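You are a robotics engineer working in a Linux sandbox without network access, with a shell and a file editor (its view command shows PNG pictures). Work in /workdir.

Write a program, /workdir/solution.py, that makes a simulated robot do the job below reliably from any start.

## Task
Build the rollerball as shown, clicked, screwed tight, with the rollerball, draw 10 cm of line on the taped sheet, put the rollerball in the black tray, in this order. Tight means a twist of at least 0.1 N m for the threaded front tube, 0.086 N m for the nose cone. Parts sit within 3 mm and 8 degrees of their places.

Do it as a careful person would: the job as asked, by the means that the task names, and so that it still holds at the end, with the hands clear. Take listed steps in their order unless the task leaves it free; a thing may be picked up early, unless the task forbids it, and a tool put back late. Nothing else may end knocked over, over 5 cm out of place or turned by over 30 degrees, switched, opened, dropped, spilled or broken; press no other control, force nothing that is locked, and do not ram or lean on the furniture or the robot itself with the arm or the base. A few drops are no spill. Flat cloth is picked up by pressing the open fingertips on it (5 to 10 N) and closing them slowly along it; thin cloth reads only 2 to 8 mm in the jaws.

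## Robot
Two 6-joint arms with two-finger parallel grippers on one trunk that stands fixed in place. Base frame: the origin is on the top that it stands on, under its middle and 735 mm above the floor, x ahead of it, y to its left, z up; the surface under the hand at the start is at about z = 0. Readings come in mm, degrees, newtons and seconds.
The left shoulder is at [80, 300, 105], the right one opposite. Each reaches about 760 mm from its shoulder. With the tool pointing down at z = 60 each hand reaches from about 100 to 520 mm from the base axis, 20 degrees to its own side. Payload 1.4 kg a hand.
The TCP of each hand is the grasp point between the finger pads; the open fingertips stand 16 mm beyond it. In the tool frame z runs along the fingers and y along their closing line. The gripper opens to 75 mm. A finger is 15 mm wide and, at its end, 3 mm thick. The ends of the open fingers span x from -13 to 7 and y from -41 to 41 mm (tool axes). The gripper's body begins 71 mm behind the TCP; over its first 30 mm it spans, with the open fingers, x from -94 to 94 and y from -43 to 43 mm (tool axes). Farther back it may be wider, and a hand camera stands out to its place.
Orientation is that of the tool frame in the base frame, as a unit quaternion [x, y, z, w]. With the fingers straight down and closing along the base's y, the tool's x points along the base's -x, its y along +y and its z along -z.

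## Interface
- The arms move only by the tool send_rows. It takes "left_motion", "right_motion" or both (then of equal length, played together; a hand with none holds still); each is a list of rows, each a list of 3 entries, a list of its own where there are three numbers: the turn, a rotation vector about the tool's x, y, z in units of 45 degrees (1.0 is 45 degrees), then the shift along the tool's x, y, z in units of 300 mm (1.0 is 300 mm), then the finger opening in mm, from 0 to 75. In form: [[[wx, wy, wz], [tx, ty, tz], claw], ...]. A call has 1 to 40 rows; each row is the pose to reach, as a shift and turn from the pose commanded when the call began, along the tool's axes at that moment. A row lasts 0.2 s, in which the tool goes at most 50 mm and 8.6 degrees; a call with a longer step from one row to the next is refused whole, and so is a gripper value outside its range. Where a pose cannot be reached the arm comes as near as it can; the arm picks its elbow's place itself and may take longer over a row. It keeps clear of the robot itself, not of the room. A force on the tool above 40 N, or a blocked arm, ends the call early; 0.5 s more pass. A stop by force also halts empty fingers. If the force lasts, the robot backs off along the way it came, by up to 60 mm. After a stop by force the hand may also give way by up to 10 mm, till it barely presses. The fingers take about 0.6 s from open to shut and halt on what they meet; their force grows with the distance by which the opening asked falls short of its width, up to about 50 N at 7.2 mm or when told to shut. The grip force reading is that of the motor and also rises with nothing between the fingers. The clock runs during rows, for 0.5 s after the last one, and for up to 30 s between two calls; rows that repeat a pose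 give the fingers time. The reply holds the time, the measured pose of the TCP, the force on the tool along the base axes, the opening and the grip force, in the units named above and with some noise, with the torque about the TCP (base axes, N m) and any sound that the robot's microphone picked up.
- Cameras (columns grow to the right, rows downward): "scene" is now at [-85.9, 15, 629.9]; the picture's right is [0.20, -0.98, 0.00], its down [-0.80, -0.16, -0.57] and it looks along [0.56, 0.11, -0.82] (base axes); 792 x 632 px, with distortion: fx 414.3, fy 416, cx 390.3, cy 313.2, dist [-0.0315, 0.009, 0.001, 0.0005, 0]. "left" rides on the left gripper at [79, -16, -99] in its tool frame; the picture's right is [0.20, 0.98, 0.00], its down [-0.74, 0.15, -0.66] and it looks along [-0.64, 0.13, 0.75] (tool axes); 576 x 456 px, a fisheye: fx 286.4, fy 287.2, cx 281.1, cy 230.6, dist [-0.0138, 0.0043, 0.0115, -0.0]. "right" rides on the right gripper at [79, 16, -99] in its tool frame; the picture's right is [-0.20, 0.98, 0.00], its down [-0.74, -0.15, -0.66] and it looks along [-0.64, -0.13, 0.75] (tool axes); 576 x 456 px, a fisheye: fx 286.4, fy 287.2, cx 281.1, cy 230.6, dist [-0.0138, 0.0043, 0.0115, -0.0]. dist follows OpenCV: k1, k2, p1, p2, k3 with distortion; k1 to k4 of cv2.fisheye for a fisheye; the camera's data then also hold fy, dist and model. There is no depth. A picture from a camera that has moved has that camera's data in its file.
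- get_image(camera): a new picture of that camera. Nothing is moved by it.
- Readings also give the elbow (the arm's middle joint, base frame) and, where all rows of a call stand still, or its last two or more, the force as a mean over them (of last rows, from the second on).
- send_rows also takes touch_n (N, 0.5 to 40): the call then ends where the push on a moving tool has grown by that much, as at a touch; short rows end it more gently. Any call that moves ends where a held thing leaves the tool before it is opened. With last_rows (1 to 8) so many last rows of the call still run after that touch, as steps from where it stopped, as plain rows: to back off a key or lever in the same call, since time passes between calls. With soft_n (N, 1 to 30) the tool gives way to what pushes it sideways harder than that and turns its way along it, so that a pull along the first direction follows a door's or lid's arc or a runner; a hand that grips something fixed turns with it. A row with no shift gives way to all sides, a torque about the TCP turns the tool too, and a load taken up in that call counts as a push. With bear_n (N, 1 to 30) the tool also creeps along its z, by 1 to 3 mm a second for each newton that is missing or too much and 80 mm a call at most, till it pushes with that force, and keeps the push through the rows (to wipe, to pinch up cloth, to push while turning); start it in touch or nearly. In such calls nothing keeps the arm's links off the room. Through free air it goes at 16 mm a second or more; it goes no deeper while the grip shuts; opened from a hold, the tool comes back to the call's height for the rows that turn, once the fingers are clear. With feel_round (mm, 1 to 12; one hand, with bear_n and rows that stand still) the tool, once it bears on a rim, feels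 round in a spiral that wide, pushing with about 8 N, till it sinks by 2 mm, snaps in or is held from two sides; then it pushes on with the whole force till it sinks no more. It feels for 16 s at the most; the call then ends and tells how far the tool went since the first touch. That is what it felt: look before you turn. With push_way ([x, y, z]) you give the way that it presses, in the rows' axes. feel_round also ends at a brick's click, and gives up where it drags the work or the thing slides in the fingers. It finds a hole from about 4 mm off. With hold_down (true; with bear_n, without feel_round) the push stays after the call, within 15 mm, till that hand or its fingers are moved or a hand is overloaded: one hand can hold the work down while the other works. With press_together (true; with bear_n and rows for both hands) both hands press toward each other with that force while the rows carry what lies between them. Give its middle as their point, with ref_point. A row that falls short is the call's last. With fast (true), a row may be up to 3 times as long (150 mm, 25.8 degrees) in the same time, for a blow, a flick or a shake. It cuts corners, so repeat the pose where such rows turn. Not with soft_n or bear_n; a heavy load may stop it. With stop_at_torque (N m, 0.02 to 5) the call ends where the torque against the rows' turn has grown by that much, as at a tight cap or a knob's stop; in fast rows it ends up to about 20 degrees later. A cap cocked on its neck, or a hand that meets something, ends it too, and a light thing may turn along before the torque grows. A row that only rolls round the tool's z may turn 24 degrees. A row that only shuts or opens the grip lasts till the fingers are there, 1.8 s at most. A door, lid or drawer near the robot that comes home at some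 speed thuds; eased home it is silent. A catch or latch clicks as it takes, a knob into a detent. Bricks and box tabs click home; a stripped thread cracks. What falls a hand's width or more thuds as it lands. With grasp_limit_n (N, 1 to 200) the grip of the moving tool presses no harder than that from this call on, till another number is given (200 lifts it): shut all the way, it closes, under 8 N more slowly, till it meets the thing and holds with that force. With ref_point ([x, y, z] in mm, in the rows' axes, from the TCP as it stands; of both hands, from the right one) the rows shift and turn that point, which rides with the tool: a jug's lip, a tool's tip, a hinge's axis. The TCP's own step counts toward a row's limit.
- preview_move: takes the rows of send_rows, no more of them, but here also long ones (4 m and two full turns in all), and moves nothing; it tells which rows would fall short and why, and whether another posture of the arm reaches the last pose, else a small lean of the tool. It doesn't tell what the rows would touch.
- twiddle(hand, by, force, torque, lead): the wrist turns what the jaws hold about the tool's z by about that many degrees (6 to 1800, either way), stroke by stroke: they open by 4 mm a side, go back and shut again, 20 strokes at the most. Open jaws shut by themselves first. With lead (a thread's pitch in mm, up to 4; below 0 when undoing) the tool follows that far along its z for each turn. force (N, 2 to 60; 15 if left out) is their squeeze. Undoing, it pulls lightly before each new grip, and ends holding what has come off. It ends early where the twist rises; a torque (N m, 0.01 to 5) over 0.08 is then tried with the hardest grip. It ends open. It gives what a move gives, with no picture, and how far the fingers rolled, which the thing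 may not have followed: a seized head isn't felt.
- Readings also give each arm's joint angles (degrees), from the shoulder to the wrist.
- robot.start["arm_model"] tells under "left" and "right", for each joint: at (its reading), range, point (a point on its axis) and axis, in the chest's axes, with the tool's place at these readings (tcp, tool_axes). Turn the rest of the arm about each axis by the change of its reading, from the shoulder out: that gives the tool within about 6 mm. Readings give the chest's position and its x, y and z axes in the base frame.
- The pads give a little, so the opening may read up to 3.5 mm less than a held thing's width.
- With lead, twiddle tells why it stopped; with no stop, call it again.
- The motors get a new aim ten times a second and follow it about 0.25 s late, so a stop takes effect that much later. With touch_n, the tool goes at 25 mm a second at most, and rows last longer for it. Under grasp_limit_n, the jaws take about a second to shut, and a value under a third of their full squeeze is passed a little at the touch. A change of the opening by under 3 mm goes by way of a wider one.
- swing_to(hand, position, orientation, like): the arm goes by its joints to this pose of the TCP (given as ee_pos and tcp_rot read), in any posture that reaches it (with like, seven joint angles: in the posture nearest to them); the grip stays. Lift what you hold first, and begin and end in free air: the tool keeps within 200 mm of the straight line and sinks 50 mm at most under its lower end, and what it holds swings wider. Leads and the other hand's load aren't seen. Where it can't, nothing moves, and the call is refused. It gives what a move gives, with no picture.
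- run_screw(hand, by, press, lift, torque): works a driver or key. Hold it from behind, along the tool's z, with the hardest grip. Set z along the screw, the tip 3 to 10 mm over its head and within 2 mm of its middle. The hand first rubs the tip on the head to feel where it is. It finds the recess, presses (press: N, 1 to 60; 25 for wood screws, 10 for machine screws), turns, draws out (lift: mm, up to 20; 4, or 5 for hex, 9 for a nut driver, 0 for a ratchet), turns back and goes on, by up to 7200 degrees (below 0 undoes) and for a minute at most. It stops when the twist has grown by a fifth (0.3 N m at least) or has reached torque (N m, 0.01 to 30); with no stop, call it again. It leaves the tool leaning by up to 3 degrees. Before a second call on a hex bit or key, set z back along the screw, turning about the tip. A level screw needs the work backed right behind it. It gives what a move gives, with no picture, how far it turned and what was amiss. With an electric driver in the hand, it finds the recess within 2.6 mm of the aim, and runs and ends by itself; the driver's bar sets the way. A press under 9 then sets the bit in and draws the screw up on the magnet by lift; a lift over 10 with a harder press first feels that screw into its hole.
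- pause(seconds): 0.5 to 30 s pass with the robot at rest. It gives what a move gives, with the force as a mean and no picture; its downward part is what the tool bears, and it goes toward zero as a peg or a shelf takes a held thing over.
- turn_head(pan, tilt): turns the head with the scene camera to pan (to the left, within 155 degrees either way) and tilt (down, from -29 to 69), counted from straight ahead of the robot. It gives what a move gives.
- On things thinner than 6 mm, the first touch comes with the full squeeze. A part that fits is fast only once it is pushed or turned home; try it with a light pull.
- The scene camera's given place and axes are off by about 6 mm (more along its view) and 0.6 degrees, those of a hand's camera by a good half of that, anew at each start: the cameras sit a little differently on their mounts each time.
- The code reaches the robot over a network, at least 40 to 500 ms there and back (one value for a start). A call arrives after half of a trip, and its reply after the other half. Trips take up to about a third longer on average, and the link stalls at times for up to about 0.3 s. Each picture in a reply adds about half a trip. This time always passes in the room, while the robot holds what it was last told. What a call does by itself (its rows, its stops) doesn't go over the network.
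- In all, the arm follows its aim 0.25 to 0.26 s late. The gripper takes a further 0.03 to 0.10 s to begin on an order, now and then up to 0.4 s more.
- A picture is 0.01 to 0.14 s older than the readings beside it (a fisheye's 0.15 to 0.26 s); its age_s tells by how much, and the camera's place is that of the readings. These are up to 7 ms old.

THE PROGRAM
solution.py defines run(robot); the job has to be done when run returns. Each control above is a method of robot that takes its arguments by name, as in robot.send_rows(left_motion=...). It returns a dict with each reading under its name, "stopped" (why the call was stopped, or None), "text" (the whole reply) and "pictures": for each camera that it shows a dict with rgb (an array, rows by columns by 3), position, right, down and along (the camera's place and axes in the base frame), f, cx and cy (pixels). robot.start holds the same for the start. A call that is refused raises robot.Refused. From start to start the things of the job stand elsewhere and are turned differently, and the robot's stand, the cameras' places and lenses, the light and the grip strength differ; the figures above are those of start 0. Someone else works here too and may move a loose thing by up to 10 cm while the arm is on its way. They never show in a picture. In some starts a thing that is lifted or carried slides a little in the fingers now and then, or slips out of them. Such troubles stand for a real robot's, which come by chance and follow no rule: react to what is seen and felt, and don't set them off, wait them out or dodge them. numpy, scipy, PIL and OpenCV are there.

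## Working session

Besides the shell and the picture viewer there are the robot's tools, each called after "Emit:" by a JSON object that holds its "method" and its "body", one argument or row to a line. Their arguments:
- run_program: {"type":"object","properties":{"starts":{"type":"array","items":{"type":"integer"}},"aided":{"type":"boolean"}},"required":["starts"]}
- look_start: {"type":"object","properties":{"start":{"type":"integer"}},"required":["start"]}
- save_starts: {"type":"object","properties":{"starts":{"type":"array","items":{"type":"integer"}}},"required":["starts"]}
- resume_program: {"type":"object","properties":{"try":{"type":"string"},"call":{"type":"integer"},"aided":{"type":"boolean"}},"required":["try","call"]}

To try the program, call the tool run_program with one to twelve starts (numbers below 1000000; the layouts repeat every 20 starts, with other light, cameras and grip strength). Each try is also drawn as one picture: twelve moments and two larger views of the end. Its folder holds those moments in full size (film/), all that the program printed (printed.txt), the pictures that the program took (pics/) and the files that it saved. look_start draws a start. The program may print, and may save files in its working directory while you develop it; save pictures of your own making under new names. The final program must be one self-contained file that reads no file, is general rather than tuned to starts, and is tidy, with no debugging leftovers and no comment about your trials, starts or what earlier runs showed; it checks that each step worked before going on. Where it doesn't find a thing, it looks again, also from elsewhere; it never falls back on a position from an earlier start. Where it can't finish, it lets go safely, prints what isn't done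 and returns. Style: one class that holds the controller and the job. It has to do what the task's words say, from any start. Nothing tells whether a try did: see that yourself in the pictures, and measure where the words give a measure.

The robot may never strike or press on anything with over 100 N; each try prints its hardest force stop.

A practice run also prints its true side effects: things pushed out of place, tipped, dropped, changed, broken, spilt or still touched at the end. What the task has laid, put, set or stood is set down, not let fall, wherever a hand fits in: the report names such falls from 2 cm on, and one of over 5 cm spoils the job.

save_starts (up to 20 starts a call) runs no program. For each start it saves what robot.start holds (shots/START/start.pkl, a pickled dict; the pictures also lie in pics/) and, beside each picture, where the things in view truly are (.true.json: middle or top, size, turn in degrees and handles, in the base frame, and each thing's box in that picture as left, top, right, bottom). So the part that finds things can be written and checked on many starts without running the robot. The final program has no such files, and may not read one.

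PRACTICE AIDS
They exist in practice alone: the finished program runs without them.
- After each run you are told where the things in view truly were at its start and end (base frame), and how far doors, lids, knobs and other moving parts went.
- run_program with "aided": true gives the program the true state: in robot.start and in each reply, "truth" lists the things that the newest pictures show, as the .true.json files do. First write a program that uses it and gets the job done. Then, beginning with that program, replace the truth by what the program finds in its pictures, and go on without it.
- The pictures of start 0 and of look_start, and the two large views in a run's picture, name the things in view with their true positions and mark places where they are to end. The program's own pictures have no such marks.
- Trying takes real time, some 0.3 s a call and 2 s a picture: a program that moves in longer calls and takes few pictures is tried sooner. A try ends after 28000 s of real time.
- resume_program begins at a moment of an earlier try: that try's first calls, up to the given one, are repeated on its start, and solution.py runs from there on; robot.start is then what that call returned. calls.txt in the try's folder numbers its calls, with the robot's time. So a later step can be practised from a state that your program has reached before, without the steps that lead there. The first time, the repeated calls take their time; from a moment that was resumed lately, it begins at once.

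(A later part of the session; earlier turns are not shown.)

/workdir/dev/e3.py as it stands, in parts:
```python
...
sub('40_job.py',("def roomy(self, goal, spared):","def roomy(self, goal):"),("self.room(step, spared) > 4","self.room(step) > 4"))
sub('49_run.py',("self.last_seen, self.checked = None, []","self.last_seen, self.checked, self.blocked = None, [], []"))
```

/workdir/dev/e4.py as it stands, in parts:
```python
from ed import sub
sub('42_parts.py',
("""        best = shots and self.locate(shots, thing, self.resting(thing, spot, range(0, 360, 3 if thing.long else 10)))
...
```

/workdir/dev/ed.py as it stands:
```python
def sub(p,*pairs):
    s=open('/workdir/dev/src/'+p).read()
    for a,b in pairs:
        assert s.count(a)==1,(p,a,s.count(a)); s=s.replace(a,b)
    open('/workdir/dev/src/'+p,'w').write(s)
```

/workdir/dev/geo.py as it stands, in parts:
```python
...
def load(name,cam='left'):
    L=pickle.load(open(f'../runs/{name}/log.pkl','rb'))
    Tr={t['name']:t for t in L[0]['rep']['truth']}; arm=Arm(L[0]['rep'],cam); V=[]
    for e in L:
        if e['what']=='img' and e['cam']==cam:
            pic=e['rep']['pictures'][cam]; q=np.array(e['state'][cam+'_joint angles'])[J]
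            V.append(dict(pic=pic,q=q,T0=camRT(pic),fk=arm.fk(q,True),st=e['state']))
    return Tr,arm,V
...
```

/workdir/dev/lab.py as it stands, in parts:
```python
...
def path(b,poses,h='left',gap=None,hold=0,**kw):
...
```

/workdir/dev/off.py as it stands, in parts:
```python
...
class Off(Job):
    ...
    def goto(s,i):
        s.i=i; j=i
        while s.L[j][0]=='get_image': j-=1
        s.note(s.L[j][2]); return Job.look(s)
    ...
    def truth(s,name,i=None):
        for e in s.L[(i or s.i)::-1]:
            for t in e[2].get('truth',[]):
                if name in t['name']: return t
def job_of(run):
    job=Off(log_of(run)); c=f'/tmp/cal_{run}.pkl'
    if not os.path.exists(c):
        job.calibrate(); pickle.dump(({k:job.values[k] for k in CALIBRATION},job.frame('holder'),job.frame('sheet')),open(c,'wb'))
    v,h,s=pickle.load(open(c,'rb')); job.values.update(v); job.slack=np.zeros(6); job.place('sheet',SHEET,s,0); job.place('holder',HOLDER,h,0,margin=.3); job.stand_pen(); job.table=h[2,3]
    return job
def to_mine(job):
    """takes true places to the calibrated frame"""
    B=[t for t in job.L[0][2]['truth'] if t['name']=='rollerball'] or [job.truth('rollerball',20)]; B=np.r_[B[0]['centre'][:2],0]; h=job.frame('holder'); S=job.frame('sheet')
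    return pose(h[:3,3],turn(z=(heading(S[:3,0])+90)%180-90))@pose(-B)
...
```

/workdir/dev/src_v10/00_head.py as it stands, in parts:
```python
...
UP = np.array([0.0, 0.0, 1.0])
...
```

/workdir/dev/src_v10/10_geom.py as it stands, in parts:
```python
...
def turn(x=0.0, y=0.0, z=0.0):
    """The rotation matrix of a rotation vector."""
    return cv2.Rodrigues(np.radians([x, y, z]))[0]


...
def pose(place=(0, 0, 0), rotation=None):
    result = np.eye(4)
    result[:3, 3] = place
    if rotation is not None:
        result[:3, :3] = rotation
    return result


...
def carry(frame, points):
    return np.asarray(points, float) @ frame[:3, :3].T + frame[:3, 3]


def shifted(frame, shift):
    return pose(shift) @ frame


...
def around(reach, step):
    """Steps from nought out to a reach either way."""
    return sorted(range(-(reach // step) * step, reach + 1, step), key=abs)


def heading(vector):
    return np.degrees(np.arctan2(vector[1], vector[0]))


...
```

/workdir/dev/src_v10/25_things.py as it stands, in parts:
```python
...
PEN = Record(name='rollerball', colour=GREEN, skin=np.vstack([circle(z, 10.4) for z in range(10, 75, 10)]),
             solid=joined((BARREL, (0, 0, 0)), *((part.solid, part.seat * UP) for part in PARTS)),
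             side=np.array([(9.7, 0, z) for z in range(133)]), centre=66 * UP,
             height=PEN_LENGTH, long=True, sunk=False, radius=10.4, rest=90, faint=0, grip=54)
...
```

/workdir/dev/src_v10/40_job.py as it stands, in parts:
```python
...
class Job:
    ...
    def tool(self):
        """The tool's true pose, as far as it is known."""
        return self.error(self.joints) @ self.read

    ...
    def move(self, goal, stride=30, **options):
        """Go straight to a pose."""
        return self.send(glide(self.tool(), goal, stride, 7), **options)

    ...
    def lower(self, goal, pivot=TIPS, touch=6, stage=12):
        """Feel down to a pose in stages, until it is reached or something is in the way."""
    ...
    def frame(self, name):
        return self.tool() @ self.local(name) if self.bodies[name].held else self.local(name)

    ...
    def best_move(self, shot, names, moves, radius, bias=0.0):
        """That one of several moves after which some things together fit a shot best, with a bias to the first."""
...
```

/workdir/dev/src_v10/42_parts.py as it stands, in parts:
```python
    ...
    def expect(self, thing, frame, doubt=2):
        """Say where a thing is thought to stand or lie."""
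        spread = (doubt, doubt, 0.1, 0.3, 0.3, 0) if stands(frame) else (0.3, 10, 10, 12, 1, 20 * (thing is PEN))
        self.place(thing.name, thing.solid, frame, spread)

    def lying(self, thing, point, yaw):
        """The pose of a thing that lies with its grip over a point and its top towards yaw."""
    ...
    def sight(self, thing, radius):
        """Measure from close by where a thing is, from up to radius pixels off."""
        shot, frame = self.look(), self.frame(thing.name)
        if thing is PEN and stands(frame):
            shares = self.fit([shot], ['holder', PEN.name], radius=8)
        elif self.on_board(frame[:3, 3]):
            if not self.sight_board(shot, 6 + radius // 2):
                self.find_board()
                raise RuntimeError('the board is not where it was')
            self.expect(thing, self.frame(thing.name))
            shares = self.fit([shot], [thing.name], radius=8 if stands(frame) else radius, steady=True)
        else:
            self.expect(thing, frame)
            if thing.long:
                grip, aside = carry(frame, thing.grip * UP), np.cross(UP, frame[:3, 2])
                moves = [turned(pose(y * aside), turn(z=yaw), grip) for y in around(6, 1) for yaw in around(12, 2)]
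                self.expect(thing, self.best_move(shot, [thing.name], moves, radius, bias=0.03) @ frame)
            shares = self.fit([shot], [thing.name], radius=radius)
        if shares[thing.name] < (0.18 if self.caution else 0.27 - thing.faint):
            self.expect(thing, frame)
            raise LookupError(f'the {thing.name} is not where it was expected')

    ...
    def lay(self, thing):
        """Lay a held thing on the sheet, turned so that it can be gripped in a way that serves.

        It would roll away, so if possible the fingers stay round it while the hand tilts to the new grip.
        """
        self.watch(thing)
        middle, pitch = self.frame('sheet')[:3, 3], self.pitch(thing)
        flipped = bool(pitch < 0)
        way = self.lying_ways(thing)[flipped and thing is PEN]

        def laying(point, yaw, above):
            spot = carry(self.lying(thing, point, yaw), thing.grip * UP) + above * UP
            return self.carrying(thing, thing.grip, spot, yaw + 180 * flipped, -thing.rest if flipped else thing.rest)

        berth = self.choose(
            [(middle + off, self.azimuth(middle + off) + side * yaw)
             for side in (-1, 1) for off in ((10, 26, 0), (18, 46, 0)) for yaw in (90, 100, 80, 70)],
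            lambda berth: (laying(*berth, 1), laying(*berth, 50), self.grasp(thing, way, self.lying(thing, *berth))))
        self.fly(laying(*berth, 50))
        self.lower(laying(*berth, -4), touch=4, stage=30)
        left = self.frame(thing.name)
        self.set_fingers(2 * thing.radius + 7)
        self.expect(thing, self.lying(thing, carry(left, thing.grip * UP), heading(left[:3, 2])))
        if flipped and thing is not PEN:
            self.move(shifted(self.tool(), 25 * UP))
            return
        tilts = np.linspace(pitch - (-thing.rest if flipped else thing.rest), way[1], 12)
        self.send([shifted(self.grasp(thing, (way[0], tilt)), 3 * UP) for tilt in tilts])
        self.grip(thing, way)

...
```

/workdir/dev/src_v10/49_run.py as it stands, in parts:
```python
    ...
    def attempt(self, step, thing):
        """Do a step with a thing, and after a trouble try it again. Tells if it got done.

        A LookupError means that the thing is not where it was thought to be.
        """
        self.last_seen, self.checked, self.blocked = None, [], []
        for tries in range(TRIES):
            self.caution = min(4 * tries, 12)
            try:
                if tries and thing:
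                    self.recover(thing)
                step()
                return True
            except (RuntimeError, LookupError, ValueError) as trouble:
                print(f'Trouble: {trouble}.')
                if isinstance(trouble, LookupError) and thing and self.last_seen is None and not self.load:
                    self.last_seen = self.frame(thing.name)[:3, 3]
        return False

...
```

View /workdir/v/a.png

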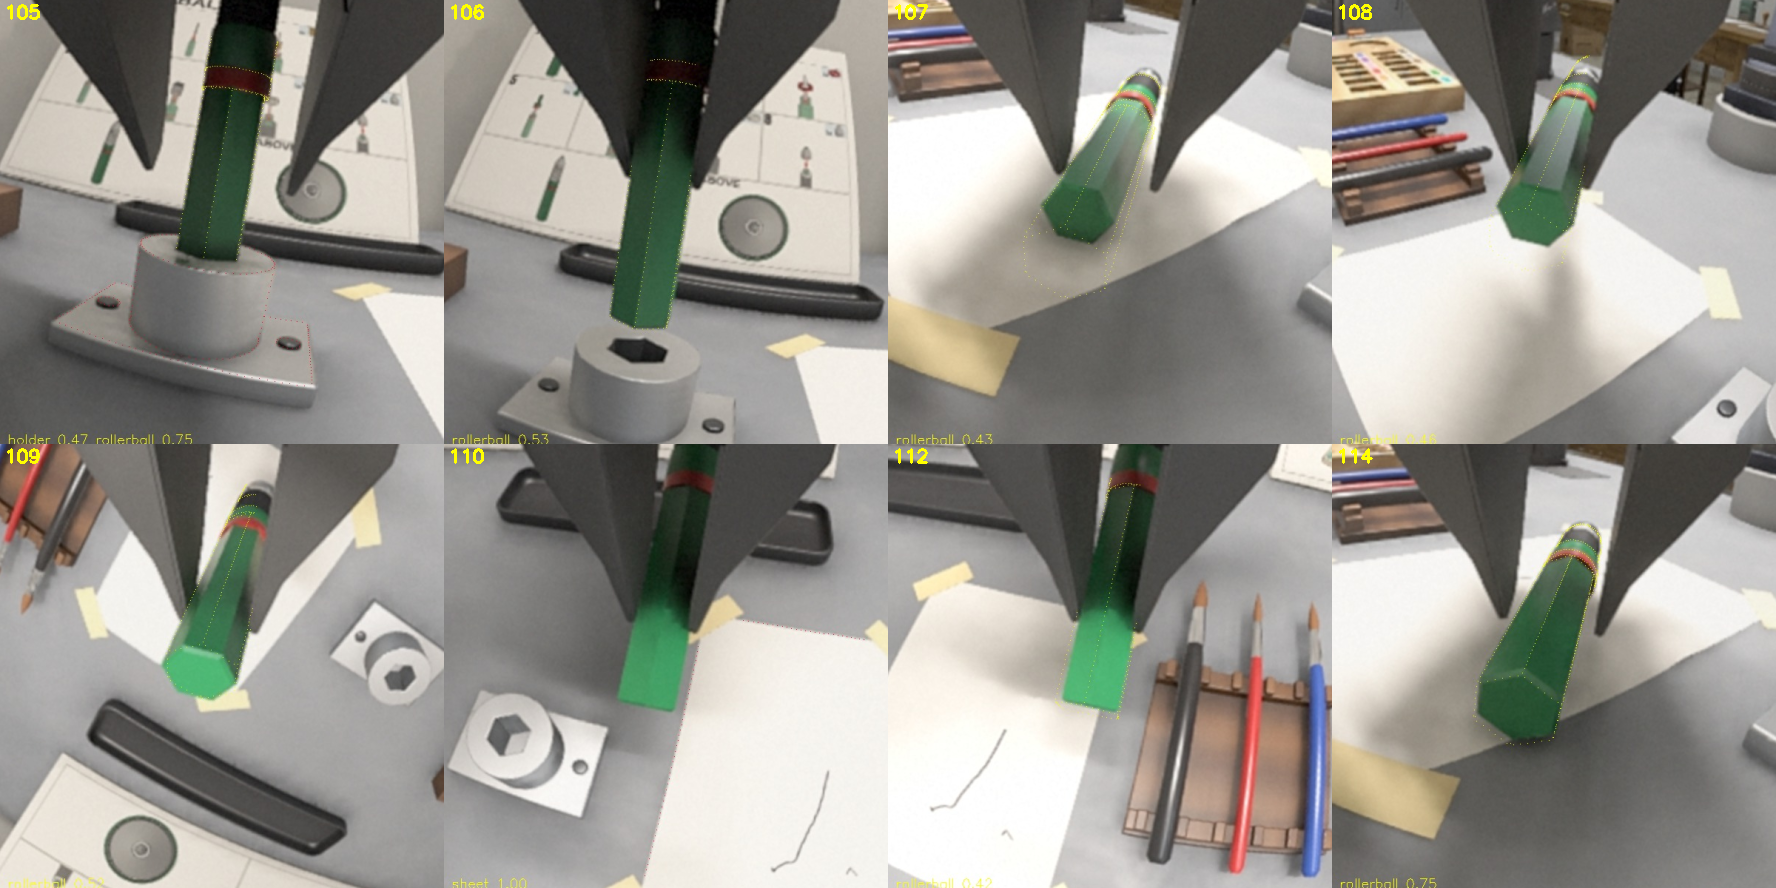

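```bash
cd /workdir/dev; cat > t68.py <<'E'
import pickle,glob,numpy as np,re
for d in sorted(glob.glob('/workdir/runs/04[023]_start*')):
    L=pickle.load(open(d+'/log.pkl','rb'))
    for i,(n,kw,r) in enumerate(L):
        if n=='send_rows' and len(kw['left_motion'])==13 and 27<r['left_finger_gap']<28.5 and r['left_ee_pos'][2]<35:
            a,b=L[i-2][2],L[i-1][2]
            held=[l for l in open(d+'/out.txt') if 'held rball' in l and int(re.findall(r' c (\d+)',l)[0])<i][-1]; x,y,z,p=map(float,re.findall(r'-?\d+\.\d*',held)[:4])
            depth=z-x/np.tan(np.radians(p))
            print(d[-12:].replace('_start','_'),'p',p,'depth',round(depth,1),'z',a['left_ee_pos'][2],b['left_ee_pos'][2],'stop',[int(bool(L[k][2]['stopped'])) for k in (i-3,i-2,i-1)],'F',a['left_contact_force'][2],b.get('left_mean force',[0,0,0])[2],'regrip z',r['left_ee_pos'][2])
            break
E
timeout 500 python3 t68.py
```

```text
040_820 p 54.1 depth 8.3 z 26.0 26.0 stop [1, 1, 0] F 0.4 0.12 regrip z 23.7
040_824 p 53.3 depth 7.9 z 13.6 13.4 stop [1, 1, 0] F 0.6 -0.18 regrip z 22.8
040_825 p 53.9 depth 7.2 z 19.9 20.8 stop [1, 1, 0] F 0.2 1.05 regrip z 22.4
040_826 p 52.6 depth 8.2 z 23.5 22.8 stop [1, 1, 0] F -0.1 0.6 regrip z 25.4
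040_827 p 45.1 depth 9.7 z 36.2 35.9 stop [1, 1, 0] F -0.1 -0.07 regrip z 27.3
040_830 p 55.1 depth 8.8 z 17.4 17.6 stop [1, 1, 0] F 1.0 0.25 regrip z 22.6
040_832 p 44.7 depth 8.6 z 27.7 28.4 stop [1, 1, 0] F 1.2 1.52 regrip z 24.4
040_833 p 44.6 depth 8.1 z 42.4 41.5 stop [1, 1, 0] F -0.6 0.81 regrip z 23.0
040_836 p 54.2 depth 8.5 z 18.2 17.8 stop [1, 1, 0] F -0.2 0.85 regrip z 25.5
040_837 p 55.1 depth 10.7 z 20.9 20.7 stop [1, 1, 0] F -0.4 0.96 regrip z 23.1
040_838 p 54.7 depth 8.9 z 21.5 22.6 stop [1, 1, 0] F -0.6 0.92 regrip z 21.5
040_839 p 55.0 depth 9.4 z 22.0 22.0 stop [1, 1, 0] F -0.7 -0.03 regrip z 19.9
042_846 p 54.2 depth 6.6 z 21.6 22.2 stop [1, 1, 0] F 0.0 0.17 regrip z 23.5
042_864 p 53.8 depth 9.4 z 13.7 13.4 stop [1, 1, 0] F -0.2 -0.27 regrip z 23.9
042_865 p 55.2 depth 7.2 z 18.6 18.8 stop [1, 1, 0] F 0.8 -0.06 regrip z 24.7
042_867 p 43.8 depth 8.7 z 37.3 37.3 stop [1, 1, 0] F 1.8 1.77 regrip z 28.7
042_868 p 44.2 depth 7.3 z 39.1 39.0 stop [1, 1, 0] F 1.0 0.91 regrip z 26.4
042_870 p 54.3 depth 6.8 z 17.8 18.5 stop [1, 1, 0] F 0.7 0.81 regrip z 20.6
042_873 p 44.8 depth 8.8 z 40.9 41.0 stop [1, 1, 0] F 0.9 1.63 regrip z 22.2
042_876 p 54.8 depth 7.3 z 18.0 18.0 stop [1, 1, 0] F 0.5 0.54 regrip z 25.7
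042_878 p 54.6 depth 8.6 z 21.4 21.3 stop [1, 1, 0] F -0.2 0.07 regrip z 23.0
042_879 p 54.8 depth 9.4 z 22.1 22.0 stop [1, 1, 0] F -1.1 -0.39 regrip z 20.0
042_893 p 44.1 depth 9.0 z 42.6 43.1 stop [1, 1, 0] F 0.6 0.97 regrip z 21.1
042_899 p 55.8 depth 8.6 z 22.0 21.8 stop [1, 1, 0] F -0.7 -0.17 regrip z 19.6
043_859 p 54.5 depth 8.1 z 22.4 21.7 stop [1, 1, 0] F -1.4 0.56 regrip z 20.0
043_880 p 54.0 depth 8.3 z 25.9 25.9 stop [1, 1, 0] F 0.1 -0.06 regrip z 23.7
043_881 p 54.7 depth 8.7 z 20.6 20.6 stop [1, 1, 0] F 0.2 0.74 regrip z 24.5
043_882 p 52.9 depth 7.5 z 25.6 25.0 stop [1, 1, 0] F -0.6 -0.21 regrip z 24.8
043_883 p 54.3 depth 8.8 z 16.8 16.8 stop [1, 1, 0] F -0.8 0.17 regrip z 26.2
043_884 p 54.3 depth 7.0 z 13.1 13.1 stop [1, 1, 0] F -0.2 0.01 regrip z 23.8
043_886 p 54.3 depth 7.4 z 22.7 23.0 stop [1, 1, 0] F 0.0 0.06 regrip z 23.8
043_887 p 44.7 depth 6.8 z 35.6 35.6 stop [1, 1, 0] F 0.2 1.05 regrip z 27.4
043_889 p 55.5 depth 8.9 z 22.2 22.2 stop [1, 1, 0] F 0.0 0.76 regrip z 20.9
043_891 p 54.9 depth 7.8 z 16.9 17.1 stop [1, 1, 0] F 0.1 0.18 regrip z 28.6
043_892 p 44.5 depth 8.3 z 28.5 28.4 stop [1, 1, 0] F 0.5 1.04 regrip z 25.9
043_894 p 54.8 depth 7.4 z 28.7 28.7 stop [1, 1, 0] F 0.0 -0.02 regrip z 27.1
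```

```bash
cd /workdir/dev; python3 - <<'E'
from ed import sub
sub('42_parts.py',("""        self.lower(laying(*berth, -4), touch=4, stage=30)
        left = self.frame(thing.name)
""","""        self.lower(laying(*berth, -4), touch=4, stage=30)
        self.move(shifted(self.tool(), 2.5 * UP))  # the fingertips must not drag the paper as they open
        left = self.frame(thing.name)
"""),
("""                self.expect(thing, self.best_move(shot, [thing.name], moves, radius, bias=0.03) @ frame)
""","""                self.expect(thing, self.best_move(shot, [thing.name], moves, radius, bias=0.03) @ frame)
            if thing is PEN:
                moves = [pose(slide * frame[:3, 2]) for slide in around(26, 2)]
                self.expect(PEN, self.best_move(shot, [PEN.name], moves, radius, bias=0.03) @ self.frame(PEN.name))
"""))
E
cat > t69.py <<'E'
from off import *
for d in sorted(glob.glob('/workdir/runs/043_start*'))[int(sys.argv[1])::2]:
    run=os.path.basename(d); job=job_of(run); L=job.L; M=to_mine(job)
    i=next(i for i,(n,kw,r) in enumerate(L) if n=='send_rows' and len(kw['left_motion'])==13 and 27<r['left_finger_gap']<28.5 and r['left_ee_pos'][2]<35)+1
    job.on_board=lambda p:False; t=job.truth('rollerball',i); c=job.truth('cone',i) 
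    job.goto(i); yaw=heading(job.tool()[:3,1])-90; mid=carry(M,np.array(t['centre'],float)); ax=turn(z=yaw)[:,0]; out=[]
    for off in (0,-20,-10,10,20):
        job.i=i-1; job.slack=np.zeros(6); job.expect(PEN,job.lying(PEN,mid+(8.5+off)*ax,yaw))
        try: job.sight(PEN,6); out.append(round(float((carry(job.frame(PEN.name),45.5*UP)-mid)@ax),1))
        except LookupError: out.append(None)
    print(run[-3:],out)
E
(timeout 550 python3 t69.py 0 > /tmp/a0 2>&1 &  timeout 550 python3 t69.py 1 > /tmp/a1 2>&1; wait); cat /tmp/a0 /tmp/a1; grep -n "def around" -A4 src/*.py
```

```text
859 [-0.2, -0.1, -0.1, -0.1, 2.7]
881 [0.7, 2.3, 3.2, 6.5, 3.2]
883 [0.2, 0.2, 7.0, 7.0, 2.4]
886 [-1.1, 1.5, -0.8, 2.8, 18.7]
889 [1.1, 1.4, 1.4, 3.8, 1.4]
892 [0.2, -0.1, 0.2, 2.4, 2.5]
880 [4.0, 1.4, 1.4, 4.1, 4.2]
882 [0.7, -1.0, 0.6, 3.8, 2.9]
884 [1.0, -4.4, 4.1, 5.5, 3.2]
887 [1.1, 4.3, 4.3, 5.5, 4.3]
891 [0.9, 3.8, 8.9, 9.0, 3.9]
894 [-1.0, 0.5, 0.9, 2.8, 0.9]
src/10_geom.py:51:def around(reach, step):
src/10_geom.py-52-    """Steps from nought out to a reach either way."""
src/10_geom.py-53-    return sorted(range(-(reach // step) * step, reach + 1, step), key=abs)
src/10_geom.py-54-
src/10_geom.py-55-
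```

```bash
cd /workdir/dev; python3 - <<'E'
from ed import sub
sub('49_run.py',("except (RuntimeError, LookupError, ValueError) as trouble:","except (RuntimeError, LookupError, ValueError, cv2.error) as trouble:"))
E
./mk.sh; timeout 500 python3 sim.py "[0,7,19]" | tail -8; cp -r src src_v11; cat src/*.py > ../solution.py; python3 -m py_compile ../solution.py; awk 'length>120' ../solution.py; python3 -m pyflakes ../solution.py 2>&1 | head; grep -n "open(\|truth\|pickle\|print(" ../solution.py; head -22 ../solution.py; wc ../solution.py
```

```text
0 boardlooks5 traylooks5 overboard1 ight.pick#4t13 pitch120 {}
7 alib.calibrate#2 boardlooks4 traylooks5 overboard1 band.pick#34t0r-1 ball.pick#1t45 ball.lay#0t-148r-4 pitch120 {('rball', 'lay'): -7}
19 boardlooks5 traylooks5 overboard1 ball.lay#4t-97 ball.stroke#1t172 pitch120 {}
python3.13: No module named pyflakes
1622:        print(f'The line is {drawn} mm long.')
1700:                print(f'Trouble: {trouble}.')
1729:        print('Not done: ' + ', '.join(step[0] for step in steps) + '.' if steps else 'The job is done.')
"""Build the rollerball, draw a line with it and lay it in the tray, all with the left hand.

Lengths are in mm, angles in degrees, poses are 4 x 4 matrices. Things are found by fitting the
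edges of simple solids to the pictures. The same fit calibrates the arm and its camera.
"""
from functools import partial
from itertools import cycle, islice, product
from types import SimpleNamespace as Record

import cv2
import numpy as np
from scipy.ndimage import map_coordinates
from scipy.spatial.transform import Rotation

UP = np.array([0.0, 0.0, 1.0])
BORDER = 80  # pixels round an edge map
JOINTS = [0, 1, 3, 4, 5, 6]  # the readings that belong to real joints


# ---------------------------------------------------------------- poses and the arm

def turn(x=0.0, y=0.0, z=0.0):
 1733 10943 90367 ../solution.py
```

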